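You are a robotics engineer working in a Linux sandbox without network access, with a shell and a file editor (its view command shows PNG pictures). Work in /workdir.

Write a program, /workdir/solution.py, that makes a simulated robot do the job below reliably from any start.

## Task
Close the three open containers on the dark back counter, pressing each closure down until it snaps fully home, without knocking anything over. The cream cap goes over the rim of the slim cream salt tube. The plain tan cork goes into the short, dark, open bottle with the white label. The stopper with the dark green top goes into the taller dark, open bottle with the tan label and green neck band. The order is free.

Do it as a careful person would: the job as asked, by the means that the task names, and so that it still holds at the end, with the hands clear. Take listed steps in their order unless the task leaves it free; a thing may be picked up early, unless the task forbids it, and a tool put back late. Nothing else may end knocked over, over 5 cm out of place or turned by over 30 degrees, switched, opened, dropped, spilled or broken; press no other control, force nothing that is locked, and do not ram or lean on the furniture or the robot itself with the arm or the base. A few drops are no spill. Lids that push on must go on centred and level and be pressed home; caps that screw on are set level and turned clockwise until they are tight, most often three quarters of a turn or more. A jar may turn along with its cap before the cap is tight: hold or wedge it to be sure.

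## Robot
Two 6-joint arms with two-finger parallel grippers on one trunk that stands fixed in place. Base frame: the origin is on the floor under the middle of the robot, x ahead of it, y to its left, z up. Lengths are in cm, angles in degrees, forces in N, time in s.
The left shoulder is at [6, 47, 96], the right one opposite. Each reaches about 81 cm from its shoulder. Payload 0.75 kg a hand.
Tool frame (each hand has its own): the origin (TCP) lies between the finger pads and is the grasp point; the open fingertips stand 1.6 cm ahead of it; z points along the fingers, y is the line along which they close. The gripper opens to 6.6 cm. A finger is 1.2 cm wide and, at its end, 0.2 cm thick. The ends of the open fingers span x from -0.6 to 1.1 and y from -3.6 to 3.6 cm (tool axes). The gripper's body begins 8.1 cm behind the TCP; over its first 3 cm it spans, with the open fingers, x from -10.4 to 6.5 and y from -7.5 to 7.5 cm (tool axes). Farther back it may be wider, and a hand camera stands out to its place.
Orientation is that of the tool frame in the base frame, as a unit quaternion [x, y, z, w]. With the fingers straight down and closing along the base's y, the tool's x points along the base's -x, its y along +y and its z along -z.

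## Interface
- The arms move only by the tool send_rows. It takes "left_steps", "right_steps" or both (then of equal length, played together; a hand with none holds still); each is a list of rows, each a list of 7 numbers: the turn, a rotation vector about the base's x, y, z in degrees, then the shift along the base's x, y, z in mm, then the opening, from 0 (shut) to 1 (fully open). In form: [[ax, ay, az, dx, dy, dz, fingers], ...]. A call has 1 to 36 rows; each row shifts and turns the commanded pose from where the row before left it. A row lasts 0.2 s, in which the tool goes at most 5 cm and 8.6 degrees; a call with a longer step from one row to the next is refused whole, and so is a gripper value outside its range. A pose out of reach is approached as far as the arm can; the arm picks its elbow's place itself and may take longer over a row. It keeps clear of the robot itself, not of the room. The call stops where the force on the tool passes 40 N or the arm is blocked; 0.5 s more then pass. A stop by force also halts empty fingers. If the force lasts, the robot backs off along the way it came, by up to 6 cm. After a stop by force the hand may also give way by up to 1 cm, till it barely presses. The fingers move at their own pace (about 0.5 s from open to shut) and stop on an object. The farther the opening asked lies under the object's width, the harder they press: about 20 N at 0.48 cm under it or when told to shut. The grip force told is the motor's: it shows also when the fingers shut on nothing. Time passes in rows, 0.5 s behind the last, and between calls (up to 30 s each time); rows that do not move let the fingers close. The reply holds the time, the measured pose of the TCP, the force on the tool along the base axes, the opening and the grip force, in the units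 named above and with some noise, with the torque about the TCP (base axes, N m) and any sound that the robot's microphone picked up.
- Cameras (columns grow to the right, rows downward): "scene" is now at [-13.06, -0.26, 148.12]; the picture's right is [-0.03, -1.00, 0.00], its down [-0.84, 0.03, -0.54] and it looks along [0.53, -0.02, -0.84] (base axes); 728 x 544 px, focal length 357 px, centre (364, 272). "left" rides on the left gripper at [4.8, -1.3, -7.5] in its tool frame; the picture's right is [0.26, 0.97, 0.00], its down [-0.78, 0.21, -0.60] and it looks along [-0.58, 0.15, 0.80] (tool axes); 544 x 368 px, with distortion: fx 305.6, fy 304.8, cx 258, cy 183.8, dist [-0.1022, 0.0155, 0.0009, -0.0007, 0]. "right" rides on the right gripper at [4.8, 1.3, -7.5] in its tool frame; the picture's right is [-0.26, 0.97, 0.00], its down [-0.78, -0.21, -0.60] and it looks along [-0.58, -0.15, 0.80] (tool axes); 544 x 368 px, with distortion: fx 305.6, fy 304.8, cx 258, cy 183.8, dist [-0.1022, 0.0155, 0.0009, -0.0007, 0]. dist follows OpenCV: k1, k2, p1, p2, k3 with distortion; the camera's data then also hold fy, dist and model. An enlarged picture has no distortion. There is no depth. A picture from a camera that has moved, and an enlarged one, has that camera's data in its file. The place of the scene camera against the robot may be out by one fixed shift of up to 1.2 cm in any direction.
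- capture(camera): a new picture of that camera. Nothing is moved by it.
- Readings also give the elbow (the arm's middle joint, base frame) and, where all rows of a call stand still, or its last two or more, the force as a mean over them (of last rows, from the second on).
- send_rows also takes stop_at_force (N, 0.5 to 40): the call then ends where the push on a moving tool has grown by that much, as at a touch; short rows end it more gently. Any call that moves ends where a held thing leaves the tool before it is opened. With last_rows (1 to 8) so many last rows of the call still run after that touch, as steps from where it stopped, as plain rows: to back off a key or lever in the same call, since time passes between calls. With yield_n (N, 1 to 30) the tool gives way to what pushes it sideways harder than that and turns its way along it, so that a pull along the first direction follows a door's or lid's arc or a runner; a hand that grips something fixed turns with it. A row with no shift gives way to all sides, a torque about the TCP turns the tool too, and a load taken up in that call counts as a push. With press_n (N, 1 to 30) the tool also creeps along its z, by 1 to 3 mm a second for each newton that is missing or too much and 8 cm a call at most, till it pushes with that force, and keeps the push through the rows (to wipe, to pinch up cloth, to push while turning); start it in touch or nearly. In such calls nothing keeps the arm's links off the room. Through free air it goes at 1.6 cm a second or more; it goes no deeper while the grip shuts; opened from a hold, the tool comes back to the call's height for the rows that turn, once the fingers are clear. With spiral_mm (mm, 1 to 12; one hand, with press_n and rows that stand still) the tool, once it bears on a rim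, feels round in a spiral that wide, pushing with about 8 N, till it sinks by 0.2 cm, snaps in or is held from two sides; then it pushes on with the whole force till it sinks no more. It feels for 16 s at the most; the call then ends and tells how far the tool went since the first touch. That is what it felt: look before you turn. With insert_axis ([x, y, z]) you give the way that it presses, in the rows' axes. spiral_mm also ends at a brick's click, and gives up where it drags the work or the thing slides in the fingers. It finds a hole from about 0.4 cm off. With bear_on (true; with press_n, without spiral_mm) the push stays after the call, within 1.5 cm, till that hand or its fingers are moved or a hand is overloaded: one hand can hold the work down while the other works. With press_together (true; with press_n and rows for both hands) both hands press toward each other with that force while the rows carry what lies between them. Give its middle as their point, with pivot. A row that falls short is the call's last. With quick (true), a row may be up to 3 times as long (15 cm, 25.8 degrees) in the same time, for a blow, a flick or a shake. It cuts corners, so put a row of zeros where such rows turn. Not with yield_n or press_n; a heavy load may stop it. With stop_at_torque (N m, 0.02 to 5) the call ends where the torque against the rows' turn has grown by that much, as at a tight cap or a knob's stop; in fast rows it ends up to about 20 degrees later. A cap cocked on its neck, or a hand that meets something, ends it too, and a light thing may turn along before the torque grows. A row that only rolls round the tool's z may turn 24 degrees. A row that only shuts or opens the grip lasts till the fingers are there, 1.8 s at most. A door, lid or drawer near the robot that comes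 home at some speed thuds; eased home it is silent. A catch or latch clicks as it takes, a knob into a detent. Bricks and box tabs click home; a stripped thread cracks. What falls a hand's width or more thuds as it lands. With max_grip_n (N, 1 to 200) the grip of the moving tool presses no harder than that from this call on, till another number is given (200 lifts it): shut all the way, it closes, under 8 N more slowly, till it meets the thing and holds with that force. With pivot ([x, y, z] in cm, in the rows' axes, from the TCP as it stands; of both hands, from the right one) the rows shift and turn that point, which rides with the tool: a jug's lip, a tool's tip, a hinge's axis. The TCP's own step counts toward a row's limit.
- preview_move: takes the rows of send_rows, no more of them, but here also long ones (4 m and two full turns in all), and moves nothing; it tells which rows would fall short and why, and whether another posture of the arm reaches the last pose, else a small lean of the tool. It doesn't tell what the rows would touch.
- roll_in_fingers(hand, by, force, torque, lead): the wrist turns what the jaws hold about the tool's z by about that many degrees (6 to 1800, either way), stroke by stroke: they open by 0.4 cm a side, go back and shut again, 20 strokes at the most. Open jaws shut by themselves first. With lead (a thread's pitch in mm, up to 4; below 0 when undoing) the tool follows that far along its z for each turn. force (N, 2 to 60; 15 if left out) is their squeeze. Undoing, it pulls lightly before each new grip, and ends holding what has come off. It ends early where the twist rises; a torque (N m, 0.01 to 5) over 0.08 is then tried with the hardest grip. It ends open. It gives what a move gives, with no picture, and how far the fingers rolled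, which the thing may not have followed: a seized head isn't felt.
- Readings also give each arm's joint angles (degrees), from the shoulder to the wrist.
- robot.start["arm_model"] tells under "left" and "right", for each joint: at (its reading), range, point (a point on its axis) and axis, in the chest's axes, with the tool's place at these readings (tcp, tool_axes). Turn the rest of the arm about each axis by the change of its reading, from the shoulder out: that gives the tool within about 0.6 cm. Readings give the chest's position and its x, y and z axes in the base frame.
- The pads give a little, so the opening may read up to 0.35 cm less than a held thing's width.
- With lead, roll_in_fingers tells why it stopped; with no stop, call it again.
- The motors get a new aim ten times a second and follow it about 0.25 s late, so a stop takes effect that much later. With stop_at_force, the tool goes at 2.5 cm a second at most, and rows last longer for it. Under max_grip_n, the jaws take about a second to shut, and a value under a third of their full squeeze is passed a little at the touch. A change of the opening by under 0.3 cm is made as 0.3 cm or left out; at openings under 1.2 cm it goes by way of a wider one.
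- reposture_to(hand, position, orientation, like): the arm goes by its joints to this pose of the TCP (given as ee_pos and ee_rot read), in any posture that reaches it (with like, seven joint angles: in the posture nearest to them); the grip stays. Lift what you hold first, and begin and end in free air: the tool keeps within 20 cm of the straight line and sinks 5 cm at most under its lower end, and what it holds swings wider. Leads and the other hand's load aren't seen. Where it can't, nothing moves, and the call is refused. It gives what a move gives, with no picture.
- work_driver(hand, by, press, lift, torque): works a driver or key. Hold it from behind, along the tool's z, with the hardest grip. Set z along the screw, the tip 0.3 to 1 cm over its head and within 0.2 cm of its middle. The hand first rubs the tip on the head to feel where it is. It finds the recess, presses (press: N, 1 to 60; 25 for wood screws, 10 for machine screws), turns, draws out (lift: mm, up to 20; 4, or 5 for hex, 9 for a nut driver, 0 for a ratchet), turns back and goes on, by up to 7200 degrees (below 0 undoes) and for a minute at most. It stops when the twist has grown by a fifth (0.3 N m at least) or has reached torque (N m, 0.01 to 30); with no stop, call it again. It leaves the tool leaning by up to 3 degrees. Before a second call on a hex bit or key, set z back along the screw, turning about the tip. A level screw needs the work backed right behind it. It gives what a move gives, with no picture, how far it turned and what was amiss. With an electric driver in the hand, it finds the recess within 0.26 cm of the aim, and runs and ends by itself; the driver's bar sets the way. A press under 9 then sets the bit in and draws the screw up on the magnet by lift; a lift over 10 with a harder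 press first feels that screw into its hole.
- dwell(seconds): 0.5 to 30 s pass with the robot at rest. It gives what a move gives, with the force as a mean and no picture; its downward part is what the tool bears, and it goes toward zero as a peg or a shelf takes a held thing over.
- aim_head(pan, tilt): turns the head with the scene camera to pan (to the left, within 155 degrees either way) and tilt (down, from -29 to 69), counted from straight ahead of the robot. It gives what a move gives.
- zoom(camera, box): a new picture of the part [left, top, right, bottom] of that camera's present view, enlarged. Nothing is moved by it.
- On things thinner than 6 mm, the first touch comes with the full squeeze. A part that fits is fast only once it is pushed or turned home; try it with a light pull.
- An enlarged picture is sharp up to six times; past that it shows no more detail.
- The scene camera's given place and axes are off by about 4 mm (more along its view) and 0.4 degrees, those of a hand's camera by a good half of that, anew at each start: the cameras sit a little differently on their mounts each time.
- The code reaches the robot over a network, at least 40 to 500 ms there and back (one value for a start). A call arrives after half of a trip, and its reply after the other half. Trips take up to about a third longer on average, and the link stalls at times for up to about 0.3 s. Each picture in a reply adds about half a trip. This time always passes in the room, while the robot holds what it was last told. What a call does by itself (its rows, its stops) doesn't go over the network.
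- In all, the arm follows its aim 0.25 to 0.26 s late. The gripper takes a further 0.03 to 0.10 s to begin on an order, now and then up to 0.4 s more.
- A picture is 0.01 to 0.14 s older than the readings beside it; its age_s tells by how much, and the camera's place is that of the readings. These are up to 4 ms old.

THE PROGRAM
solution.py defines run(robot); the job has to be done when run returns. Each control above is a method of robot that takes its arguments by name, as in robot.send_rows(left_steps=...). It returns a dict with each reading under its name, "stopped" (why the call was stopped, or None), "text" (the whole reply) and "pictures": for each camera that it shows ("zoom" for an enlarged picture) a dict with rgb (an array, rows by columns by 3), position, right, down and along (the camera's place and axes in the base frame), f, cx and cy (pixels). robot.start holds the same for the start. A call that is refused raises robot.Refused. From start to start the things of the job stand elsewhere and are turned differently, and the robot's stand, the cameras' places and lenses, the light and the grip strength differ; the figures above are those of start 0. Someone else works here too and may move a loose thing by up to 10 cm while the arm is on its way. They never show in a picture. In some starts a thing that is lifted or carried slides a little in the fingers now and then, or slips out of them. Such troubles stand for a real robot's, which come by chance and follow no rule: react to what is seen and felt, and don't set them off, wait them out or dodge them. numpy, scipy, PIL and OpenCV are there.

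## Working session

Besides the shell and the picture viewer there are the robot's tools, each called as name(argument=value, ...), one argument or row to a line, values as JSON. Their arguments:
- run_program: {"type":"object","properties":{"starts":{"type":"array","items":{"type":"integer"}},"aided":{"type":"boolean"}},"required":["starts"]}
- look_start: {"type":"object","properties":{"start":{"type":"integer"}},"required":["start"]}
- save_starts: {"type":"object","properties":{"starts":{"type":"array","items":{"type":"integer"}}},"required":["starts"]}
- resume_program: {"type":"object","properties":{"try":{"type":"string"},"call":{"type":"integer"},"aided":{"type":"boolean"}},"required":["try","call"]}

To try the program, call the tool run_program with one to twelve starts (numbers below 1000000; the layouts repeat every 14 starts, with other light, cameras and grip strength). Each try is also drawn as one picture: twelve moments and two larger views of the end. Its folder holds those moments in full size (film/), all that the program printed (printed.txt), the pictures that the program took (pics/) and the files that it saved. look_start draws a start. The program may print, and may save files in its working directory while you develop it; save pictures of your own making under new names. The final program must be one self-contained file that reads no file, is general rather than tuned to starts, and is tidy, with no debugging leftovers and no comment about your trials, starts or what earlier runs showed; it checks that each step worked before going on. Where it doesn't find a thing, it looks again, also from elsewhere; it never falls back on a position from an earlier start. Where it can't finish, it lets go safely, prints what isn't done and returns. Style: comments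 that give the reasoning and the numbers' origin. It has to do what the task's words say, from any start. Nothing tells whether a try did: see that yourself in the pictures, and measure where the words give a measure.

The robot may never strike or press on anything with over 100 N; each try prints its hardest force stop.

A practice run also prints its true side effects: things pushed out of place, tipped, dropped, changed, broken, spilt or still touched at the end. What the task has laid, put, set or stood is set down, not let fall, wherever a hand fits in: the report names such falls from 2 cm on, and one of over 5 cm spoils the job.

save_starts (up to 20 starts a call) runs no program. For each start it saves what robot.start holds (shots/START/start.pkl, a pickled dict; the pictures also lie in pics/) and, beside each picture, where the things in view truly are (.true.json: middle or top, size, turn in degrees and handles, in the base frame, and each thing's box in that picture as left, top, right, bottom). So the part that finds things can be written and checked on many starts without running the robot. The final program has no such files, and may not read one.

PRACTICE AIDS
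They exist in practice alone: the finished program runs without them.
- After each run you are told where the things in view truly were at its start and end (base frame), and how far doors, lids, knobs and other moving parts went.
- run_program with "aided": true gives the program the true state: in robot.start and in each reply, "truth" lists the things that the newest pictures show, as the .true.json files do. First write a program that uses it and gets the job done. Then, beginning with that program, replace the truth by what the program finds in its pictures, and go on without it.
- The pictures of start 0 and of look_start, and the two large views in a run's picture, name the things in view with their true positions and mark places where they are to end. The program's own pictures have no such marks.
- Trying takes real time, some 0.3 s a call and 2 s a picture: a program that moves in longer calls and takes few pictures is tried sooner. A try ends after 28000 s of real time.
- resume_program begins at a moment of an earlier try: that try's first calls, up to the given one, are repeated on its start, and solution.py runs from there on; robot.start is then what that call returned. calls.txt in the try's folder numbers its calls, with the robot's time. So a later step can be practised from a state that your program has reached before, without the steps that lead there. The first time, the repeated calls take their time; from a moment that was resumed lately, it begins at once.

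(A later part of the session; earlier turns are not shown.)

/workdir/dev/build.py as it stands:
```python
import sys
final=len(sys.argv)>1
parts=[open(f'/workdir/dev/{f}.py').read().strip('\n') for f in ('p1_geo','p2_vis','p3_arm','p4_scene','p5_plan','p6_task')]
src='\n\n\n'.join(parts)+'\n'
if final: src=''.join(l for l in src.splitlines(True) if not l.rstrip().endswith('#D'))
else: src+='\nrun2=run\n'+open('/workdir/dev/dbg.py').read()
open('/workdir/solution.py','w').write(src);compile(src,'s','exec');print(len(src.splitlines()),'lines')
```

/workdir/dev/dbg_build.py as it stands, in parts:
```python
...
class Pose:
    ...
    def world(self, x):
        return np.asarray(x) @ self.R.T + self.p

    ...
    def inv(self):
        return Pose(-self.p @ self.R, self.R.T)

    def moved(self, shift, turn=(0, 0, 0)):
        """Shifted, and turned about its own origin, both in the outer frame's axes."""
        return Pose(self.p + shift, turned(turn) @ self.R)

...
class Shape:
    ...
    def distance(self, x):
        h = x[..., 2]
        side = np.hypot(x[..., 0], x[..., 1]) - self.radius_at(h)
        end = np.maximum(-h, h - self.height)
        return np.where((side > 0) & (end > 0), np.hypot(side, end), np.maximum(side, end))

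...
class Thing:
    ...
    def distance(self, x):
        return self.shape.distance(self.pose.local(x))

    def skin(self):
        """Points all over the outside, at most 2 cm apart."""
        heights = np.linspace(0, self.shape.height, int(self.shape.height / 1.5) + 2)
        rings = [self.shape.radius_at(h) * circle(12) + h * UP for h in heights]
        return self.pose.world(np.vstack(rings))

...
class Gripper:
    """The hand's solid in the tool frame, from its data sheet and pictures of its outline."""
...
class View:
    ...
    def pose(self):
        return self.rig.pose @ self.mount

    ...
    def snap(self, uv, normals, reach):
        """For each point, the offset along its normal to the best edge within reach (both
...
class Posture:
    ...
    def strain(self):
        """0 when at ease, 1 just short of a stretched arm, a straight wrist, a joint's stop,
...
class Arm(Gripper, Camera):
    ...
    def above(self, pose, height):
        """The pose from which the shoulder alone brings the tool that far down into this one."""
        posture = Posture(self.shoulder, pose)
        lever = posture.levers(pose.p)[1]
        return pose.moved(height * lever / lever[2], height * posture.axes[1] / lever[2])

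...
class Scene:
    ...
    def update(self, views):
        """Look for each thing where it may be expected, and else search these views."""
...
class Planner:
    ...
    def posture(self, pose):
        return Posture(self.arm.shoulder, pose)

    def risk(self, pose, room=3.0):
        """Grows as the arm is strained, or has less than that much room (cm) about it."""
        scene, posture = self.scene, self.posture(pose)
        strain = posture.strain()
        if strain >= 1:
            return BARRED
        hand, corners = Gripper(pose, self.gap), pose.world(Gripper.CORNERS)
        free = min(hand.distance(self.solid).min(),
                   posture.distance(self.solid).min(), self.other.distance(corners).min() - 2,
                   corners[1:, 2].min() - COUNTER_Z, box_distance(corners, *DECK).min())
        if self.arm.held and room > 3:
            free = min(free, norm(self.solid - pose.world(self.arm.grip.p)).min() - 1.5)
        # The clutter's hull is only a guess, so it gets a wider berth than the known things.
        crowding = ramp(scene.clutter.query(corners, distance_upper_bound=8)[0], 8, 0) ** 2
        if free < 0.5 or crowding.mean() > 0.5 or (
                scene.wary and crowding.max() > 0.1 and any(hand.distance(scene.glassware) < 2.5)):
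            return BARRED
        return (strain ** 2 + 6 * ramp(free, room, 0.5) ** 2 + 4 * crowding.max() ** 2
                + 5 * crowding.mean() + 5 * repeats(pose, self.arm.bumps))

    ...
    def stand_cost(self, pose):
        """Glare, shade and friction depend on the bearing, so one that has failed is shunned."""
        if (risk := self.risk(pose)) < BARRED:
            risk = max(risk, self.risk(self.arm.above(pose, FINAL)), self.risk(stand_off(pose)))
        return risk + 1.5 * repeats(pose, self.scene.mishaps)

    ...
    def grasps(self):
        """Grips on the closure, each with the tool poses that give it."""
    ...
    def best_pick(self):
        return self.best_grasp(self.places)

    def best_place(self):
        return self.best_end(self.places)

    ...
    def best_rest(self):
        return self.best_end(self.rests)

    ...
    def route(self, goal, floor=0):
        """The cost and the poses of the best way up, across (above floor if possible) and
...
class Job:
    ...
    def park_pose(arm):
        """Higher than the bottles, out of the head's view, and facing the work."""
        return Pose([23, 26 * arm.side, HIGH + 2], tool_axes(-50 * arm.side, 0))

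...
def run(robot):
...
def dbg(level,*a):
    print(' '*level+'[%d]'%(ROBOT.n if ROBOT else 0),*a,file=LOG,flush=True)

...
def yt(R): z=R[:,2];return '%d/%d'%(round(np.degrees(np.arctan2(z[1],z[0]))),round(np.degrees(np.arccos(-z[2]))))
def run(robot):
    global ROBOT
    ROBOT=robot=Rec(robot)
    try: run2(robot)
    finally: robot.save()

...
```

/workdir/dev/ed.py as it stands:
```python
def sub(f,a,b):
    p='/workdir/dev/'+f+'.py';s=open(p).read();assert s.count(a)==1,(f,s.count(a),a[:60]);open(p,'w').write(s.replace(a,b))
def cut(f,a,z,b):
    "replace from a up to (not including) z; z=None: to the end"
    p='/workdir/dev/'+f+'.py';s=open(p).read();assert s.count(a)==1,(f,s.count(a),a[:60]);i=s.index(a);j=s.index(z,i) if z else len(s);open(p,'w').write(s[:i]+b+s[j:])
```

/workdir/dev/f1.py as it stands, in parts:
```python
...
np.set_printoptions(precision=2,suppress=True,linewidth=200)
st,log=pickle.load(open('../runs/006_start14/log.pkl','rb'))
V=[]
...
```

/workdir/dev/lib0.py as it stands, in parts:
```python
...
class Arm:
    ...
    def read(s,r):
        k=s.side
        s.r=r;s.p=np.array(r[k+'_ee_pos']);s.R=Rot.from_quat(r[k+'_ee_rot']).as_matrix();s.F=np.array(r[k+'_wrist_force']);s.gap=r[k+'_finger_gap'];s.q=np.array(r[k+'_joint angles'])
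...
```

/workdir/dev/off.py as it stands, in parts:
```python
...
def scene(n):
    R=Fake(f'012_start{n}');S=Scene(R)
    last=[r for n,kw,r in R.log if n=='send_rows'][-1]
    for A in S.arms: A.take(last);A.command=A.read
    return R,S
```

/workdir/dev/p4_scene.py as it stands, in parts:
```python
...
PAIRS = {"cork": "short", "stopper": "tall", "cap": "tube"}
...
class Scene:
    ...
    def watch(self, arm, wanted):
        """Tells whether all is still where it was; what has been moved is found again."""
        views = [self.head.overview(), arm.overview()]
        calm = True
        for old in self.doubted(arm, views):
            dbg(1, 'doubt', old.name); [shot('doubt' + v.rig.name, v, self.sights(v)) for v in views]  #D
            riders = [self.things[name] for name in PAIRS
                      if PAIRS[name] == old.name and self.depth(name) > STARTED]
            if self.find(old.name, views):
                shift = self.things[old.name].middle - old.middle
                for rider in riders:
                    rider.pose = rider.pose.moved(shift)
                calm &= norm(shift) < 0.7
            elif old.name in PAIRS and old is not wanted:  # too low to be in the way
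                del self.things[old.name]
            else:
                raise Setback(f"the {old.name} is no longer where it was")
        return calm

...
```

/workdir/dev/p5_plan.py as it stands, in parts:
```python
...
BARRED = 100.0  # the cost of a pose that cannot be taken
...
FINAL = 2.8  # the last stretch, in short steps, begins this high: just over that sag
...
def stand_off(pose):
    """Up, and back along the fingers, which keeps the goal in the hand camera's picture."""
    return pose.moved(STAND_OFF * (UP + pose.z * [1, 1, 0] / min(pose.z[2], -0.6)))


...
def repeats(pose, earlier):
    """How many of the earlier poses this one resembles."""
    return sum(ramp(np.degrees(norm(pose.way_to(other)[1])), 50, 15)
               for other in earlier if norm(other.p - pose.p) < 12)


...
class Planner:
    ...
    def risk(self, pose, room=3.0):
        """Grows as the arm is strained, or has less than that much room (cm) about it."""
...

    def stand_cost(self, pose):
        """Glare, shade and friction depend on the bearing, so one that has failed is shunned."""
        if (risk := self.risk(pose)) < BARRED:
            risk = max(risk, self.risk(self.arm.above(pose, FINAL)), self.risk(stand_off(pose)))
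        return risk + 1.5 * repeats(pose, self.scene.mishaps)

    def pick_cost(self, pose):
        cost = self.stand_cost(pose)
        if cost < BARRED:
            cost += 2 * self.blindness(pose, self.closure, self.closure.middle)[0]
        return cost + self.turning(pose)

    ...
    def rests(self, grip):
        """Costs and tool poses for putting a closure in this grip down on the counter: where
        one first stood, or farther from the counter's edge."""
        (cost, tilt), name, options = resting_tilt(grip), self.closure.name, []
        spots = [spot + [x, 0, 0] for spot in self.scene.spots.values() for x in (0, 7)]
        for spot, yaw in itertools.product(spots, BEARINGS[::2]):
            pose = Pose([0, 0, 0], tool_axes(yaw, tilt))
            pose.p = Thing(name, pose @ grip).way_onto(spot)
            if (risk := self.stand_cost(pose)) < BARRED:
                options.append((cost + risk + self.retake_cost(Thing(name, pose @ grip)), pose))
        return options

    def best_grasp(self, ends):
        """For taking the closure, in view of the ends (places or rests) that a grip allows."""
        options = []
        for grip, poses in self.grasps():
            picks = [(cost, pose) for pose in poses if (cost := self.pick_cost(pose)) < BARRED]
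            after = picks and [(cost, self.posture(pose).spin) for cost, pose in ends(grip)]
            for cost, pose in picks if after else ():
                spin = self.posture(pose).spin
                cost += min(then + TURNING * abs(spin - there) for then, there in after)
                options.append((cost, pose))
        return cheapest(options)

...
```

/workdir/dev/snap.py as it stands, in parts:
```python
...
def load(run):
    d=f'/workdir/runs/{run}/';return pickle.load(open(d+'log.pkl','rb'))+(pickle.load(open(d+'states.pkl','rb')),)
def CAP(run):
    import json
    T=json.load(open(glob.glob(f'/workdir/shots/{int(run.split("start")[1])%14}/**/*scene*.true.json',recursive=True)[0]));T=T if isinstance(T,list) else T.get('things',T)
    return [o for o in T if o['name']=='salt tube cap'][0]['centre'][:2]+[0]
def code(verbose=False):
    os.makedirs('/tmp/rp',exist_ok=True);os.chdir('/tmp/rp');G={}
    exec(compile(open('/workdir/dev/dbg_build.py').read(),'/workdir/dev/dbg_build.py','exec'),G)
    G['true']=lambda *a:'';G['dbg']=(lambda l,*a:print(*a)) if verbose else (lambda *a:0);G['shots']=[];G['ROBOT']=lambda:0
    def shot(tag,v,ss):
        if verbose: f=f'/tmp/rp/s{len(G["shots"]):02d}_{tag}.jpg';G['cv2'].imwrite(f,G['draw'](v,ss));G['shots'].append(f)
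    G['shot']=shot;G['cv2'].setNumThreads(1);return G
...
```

```bash
cd /workdir/dev
python3 build.py && cp ../solution.py dbg_build.py && cp final_a.py ../solution.py && md5sum ../solution.py
sed -i "s#open('/workdir/solution.py').read(),'/workdir/solution.py'#open('/workdir/dev/dbg_build.py').read(),'/workdir/dev/dbg_build.py'#" snap.py
cat > ob.py <<'E'
# offline debug build -> dev/dbg_build.py (used by snap.code); leaves solution.py alone
parts=[open(f'/workdir/dev/{f}.py').read().strip('\n') for f in ('p1_geo','p2_vis','p3_arm','p4_scene','p5_plan','p6_task')]
src='\n\n\n'.join(parts)+'\n\nrun2=run\n'+open('/workdir/dev/dbg.py').read();compile(src,'s','exec');open('/workdir/dev/dbg_build.py','w').write(src)
E
python3 rep.py 031 | cut -c1-330; python3 clr.py 031
```

```text
1923 lines
b248e2ec24aa339c48b183e7b7ce312c  ../solution.py
031_start44 calls 1114 Not done: the cap is not snapped home on its conta 
  [14]  cork l 3.49 24/10 <[44] XDROP cork [30.08 16.26 77.71]> <[46] the cork slipped out of the fingers> 
  [61]  stopper l 3.87 -24/30 <[94] XDROP stopper [31.02 0.22 78.26]> <[96] the stopper slipped out of the fingers> 
  [111]  cap l 6.19 24/10 <[139] XDROP cap [32.07 8.23 79.26]> <[141] the cap slipped out of the fingers> <[158] neither hand can get at the cork> 
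  [167] RECO stopper r 49.47 84/44 
  [183] RECO stopper r 49.07 96/44 ->rest48/34 
  [252] RECO cap l 53.12 84/34 
  [268] RECO cap l 52.54 84/34 ->rest-96/34 
  [338] RECO cork l 40.87 25/24 
  [348] RECO cork l 40.93 25/24 ->rest-60/10 
  [419]  stopper l 9.53 50/15 
  [432]  stopper l 9.85 50/15 ->-72/80 route10000.0[454] <[454] NOWAY> ->0/80 IN SNAP F20 dr0.16 d1.40 
  [509] RECO cap l 30.90 -3/5 
  [522] RECO cap l 30.55 -1/5 slid0.4[549] ->rest60/44 ?cork[564] b1.8 <[586] the left hand met something on its way down> ->rest60/44 b1.3 <[602] the left hand met something on its way down> route73.4[603] ->rest60/44 route66.8[615] b1.4 <[636] the left hand met something on its way down> route99.0[637] ->rest-36/44 b2.5 <[670]
  [771] RECO cork l 20.48 -66/5 ?tube[774] <[780] the tube is no longer where it was> 
  [797] RECO cap l 34.09 -6/34 ?tube[800] <[806] the tube is no longer where it was> 
  [823] RECO cork l 21.97 -66/5 ?tube[826] 
  [830] RECO cork l 21.94 -66/5 ?tube[833] ?tube[840] <[846] the tube is no longer where it was> 
  [863] RECO cap l 35.66 -6/34 ?tube[866] <[872] the tube is no longer where it was> 
  [889] RECO cork l 23.49 -66/5 ?tube[892] 
  [896] RECO cork l 23.46 -66/5 ?tube[899] ?tube[906] <[912] the tube is no longer where it was> 
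  [929] RECO cap l 37.09 -6/34 ?tube[932] <[938] the tube is no longer where it was> 
  [955] RECO cork l 24.32 24/5 ?tube[958] <[964] the tube is no longer where it was> 
  [981] RECO cap l 38.89 -6/34 ?tube[984] <[990] the tube is no longer where it was> 
  [1007] RECO cork l 24.40 25/5 ?tube[1010] <[1016] the tube is no longer where it was> 
  [1033] RECO cap l 39.21 -6/5 ?tube[1036] 
  [1053] RECO cap l 38.61 -6/5 ->rest-24/10
031_start45 calls 492 Not done: the cork is not snapped home on its cont 
  [14]  cork l 4.47 60/20 <[47] XDROP cork [35.09 6.91 78.04]> <[49] the cork slipped out of the fingers> 
  [64]  stopper r 4.38 0/30 <[93] XDROP stopper [ 36.05 -10.51 80.04]> <[95] the stopper slipped out of the fingers> 
  [110]  cap r 5.81 -12/20 <[144] XDROP cap [37.08 -2.79 78.69]> <[146] the cap slipped out of the fingers> <[161] neither hand can get at the cork> 
  [170]  stopper r 11.08 81/5 
  [183]  stopper r 11.07 80/5 ->48/83 route10000.0[207] <[207] NOWAY> ->0/83 <[235] the stopper is not clearly seen over its container> ->-60/83 IN SNAP F13 dr0.09 d1.55 
  [287]  cap r 3.64 48/20 ->87/22 r r IN SNAP F15 dr0.18 d1.75 <[438] neither hand can get at the cork> <[447] neither hand can get at the cork> <[456] neither hand can get at the cork> <[465] neither hand can get at the cork> <[474] neither hand can get at the cork> <[483] neither hand can get at the cork>
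031_start46 calls 447 Not done: the cork is not snapped home on its cont 
  [14]  cork l 3.73 60/20 <[45] XDROP cork [34.68 12.35 77.63]> <[47] the cork slipped out of the fingers> 
  [62]  stopper r 8.56 -24/30 <[90] XDROP stopper [35.74 -5.16 80.28]> <[92] the stopper slipped out of the fingers> 
  [107]  cap l 5.49 12/20 <[139] XDROP cap [36.87 4.16 76.29]> <[141] the cap slipped out of the fingers> <[156] neither hand can get at the cork> 
  [165]  stopper r 4.26 90/34 
  [184]  stopper r 4.17 89/34 ->27/34 <[226] the stopper is not clearly seen over its container> ->-34/35 IN SNAP F16 dr0.15 d1.57 
  [280]  cap l 4.84 -48/20 ->-112/21 r r IN SNAP F14 dr0.26 d1.66 <[393] neither hand can get at the cork> <[402] neither hand can get at the cork> <[411] neither hand can get at the cork> <[420] neither hand can get at the cork> <[429] neither hand can get at the cork> <[438] neither hand can get at the cork>
031_start49 calls 953 Not done: the cork is not snapped home on its cont 
  [14]  cork l 5.50 156/10 <[52] XDROP cork [34.98 6.55 78.39]> <[54] the cork slipped out of the fingers> 
  [69]  stopper r 2.65 36/10 <[97] XDROP stopper [ 35.89 -10.69 76.71]> <[99] the stopper slipped out of the fingers> 
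  [114]  cap r 5.97 120/30 <[148] XDROP cap [36.77 -2.63 77.93]> <[150] the cap slipped out of the fingers> <[167] neither hand can get at the cork> 
  [176] RECO stopper r 20.96 -22/15 
  [192] RECO stopper r 20.45 -22/15 ->rest84/10 
  [258] RECO cap r 48.39 156/34 
  [271] RECO cap r 48.17 156/34 ->rest12/44 b0.7 <[335] neither hand can get at the cork> 
  [344]  stopper r 5.97 -5/34 
  [360]  stopper r 6.05 -6/34 ->72/57 slid0.3[410] IN SNAP F20 dr0.14 d1.55 
  [452] RECO cap r 19.35 -166/15 
  [468] RECO cap r 19.10 -166/15 ->rest0/8 <[537] neither hand can get at the cork> 
  [546]  cap r 9.70 1/34 
  [562]  cap r 9.69 1/34 ->35/58 slid0.5[613] slid0.3[613] slid0.4[613] slid0.4[613] slid0.6[613] <[613] the cap sits badly in the fingers> ->-13/58 r r r r b0.1 r <[737] the cap would not go on> ->36/59 slid0.7[748] slid0.5[748] <[750] the cap is not clearly seen over its container> ->None <[750] the right hand has no room to w
  [809]  cap r 12.66 1/34 
  [822]  cap r 12.25 1/34 ->83/56 IN SNAP F15 dr0.18 d1.86 <[926] neither hand can get at the cork> <[935] neither hand can get at the cork> <[944] neither hand can get at the cork>
031_start53 calls 697 All three closures have snapped home. 
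  [14]  cork l 5.03 72/20 <[45] XDROP cork [34.69 11.68 76.31]> #[48]['stopped in row 3 (left hand): the held thing left the tool <[48] the cork slipped out of the fingers> 
  [63]  stopper l 5.65 -108/40 <[96] XDROP stopper [35.63 -4.32 76.06]> <[98] the stopper slipped out of the fingers> 
  [113]  cap l 5.90 36/10 <[147] XDROP cap [36.69 3.91 76.06]> <[149] the cap slipped out of the fingers> 
  [164]  cork l 4.95 168/20 ->-162/23 slid0.3[214] IN SNAP F20 dr0.15 d1.99 
  [266]  stopper l 9.82 -40/34 
  [279]  stopper l 9.62 -41/34 slid0.4[305] ->-98/48 slid0.5[321] <[323] the stopper is not clearly seen over its container> ->-80/36 slid0.5[327] <[329] the stopper is not clearly seen over its container> ->-111/38 slid0.2[333] <[335] the stopper is not clearly seen over its container> ->-23/40 route20000.0[335] <[335] NOWAY> -
  [378]  cap l 3.96 -36/10 ->-82/8 IN SNAP F22 dr0.27 d1.86 
  [460]  stopper l 8.59 -84/40 ->-97/38 <[510] the stopper is not clearly seen over its container> #[511]['left hand out of reach, approached as far as the arm can:  <[511] the arm fell short> ->rest-12/38 
  [553]  stopper r 4.80 0/30 ->72/29 <[610] the stopper is not clearly seen over its container> ->119/29 r IN SNAP F28 dr0.08 d1.57
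031_start44 [-0.4 -0.4] tube -0.8[667l] tall 0.7[530l] short 1.9[370l]
031_start45 [-0.5  0.1] tall 1.2[205r] short 2.3[48l] tube 2.3[129r] handle 3.3[236r]
031_start46 [-0.8  0.5] tall 1.1[89r] tube 1.9[124l] short 2.4[46l]
031_start49 [-0.5  0. ] tube 0.9[280r] tall 1.0[868r] short 1.6[53l] syrup 1.9[275r] handle 3.1[439r]
031_start53 [-0.8  0.1] tall 1.0[288l] short 1.1[253l] tube 1.2[447l]
```

View /workdir/runs/031_start44/film.png

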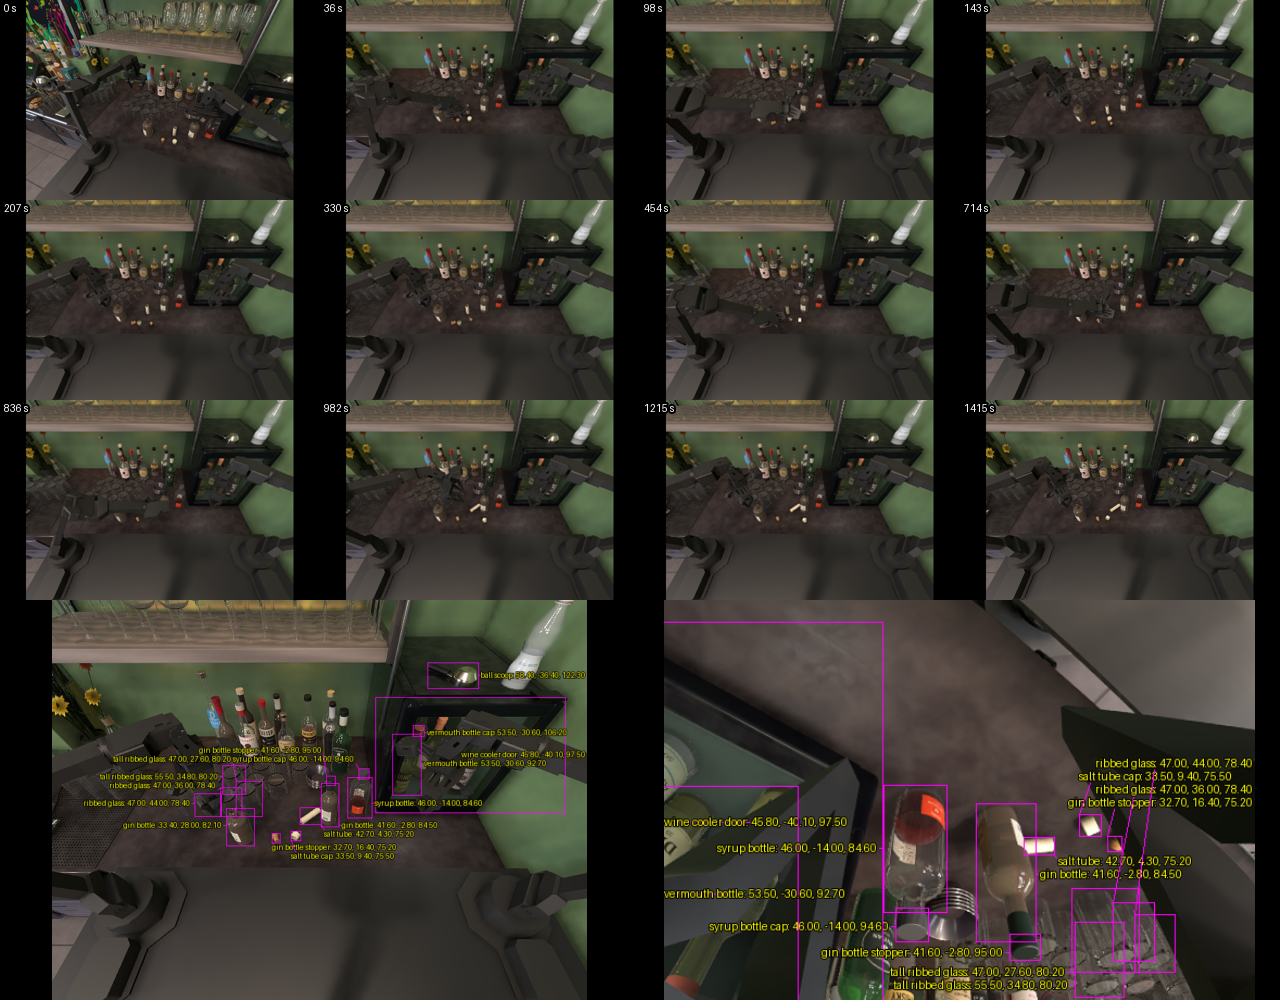

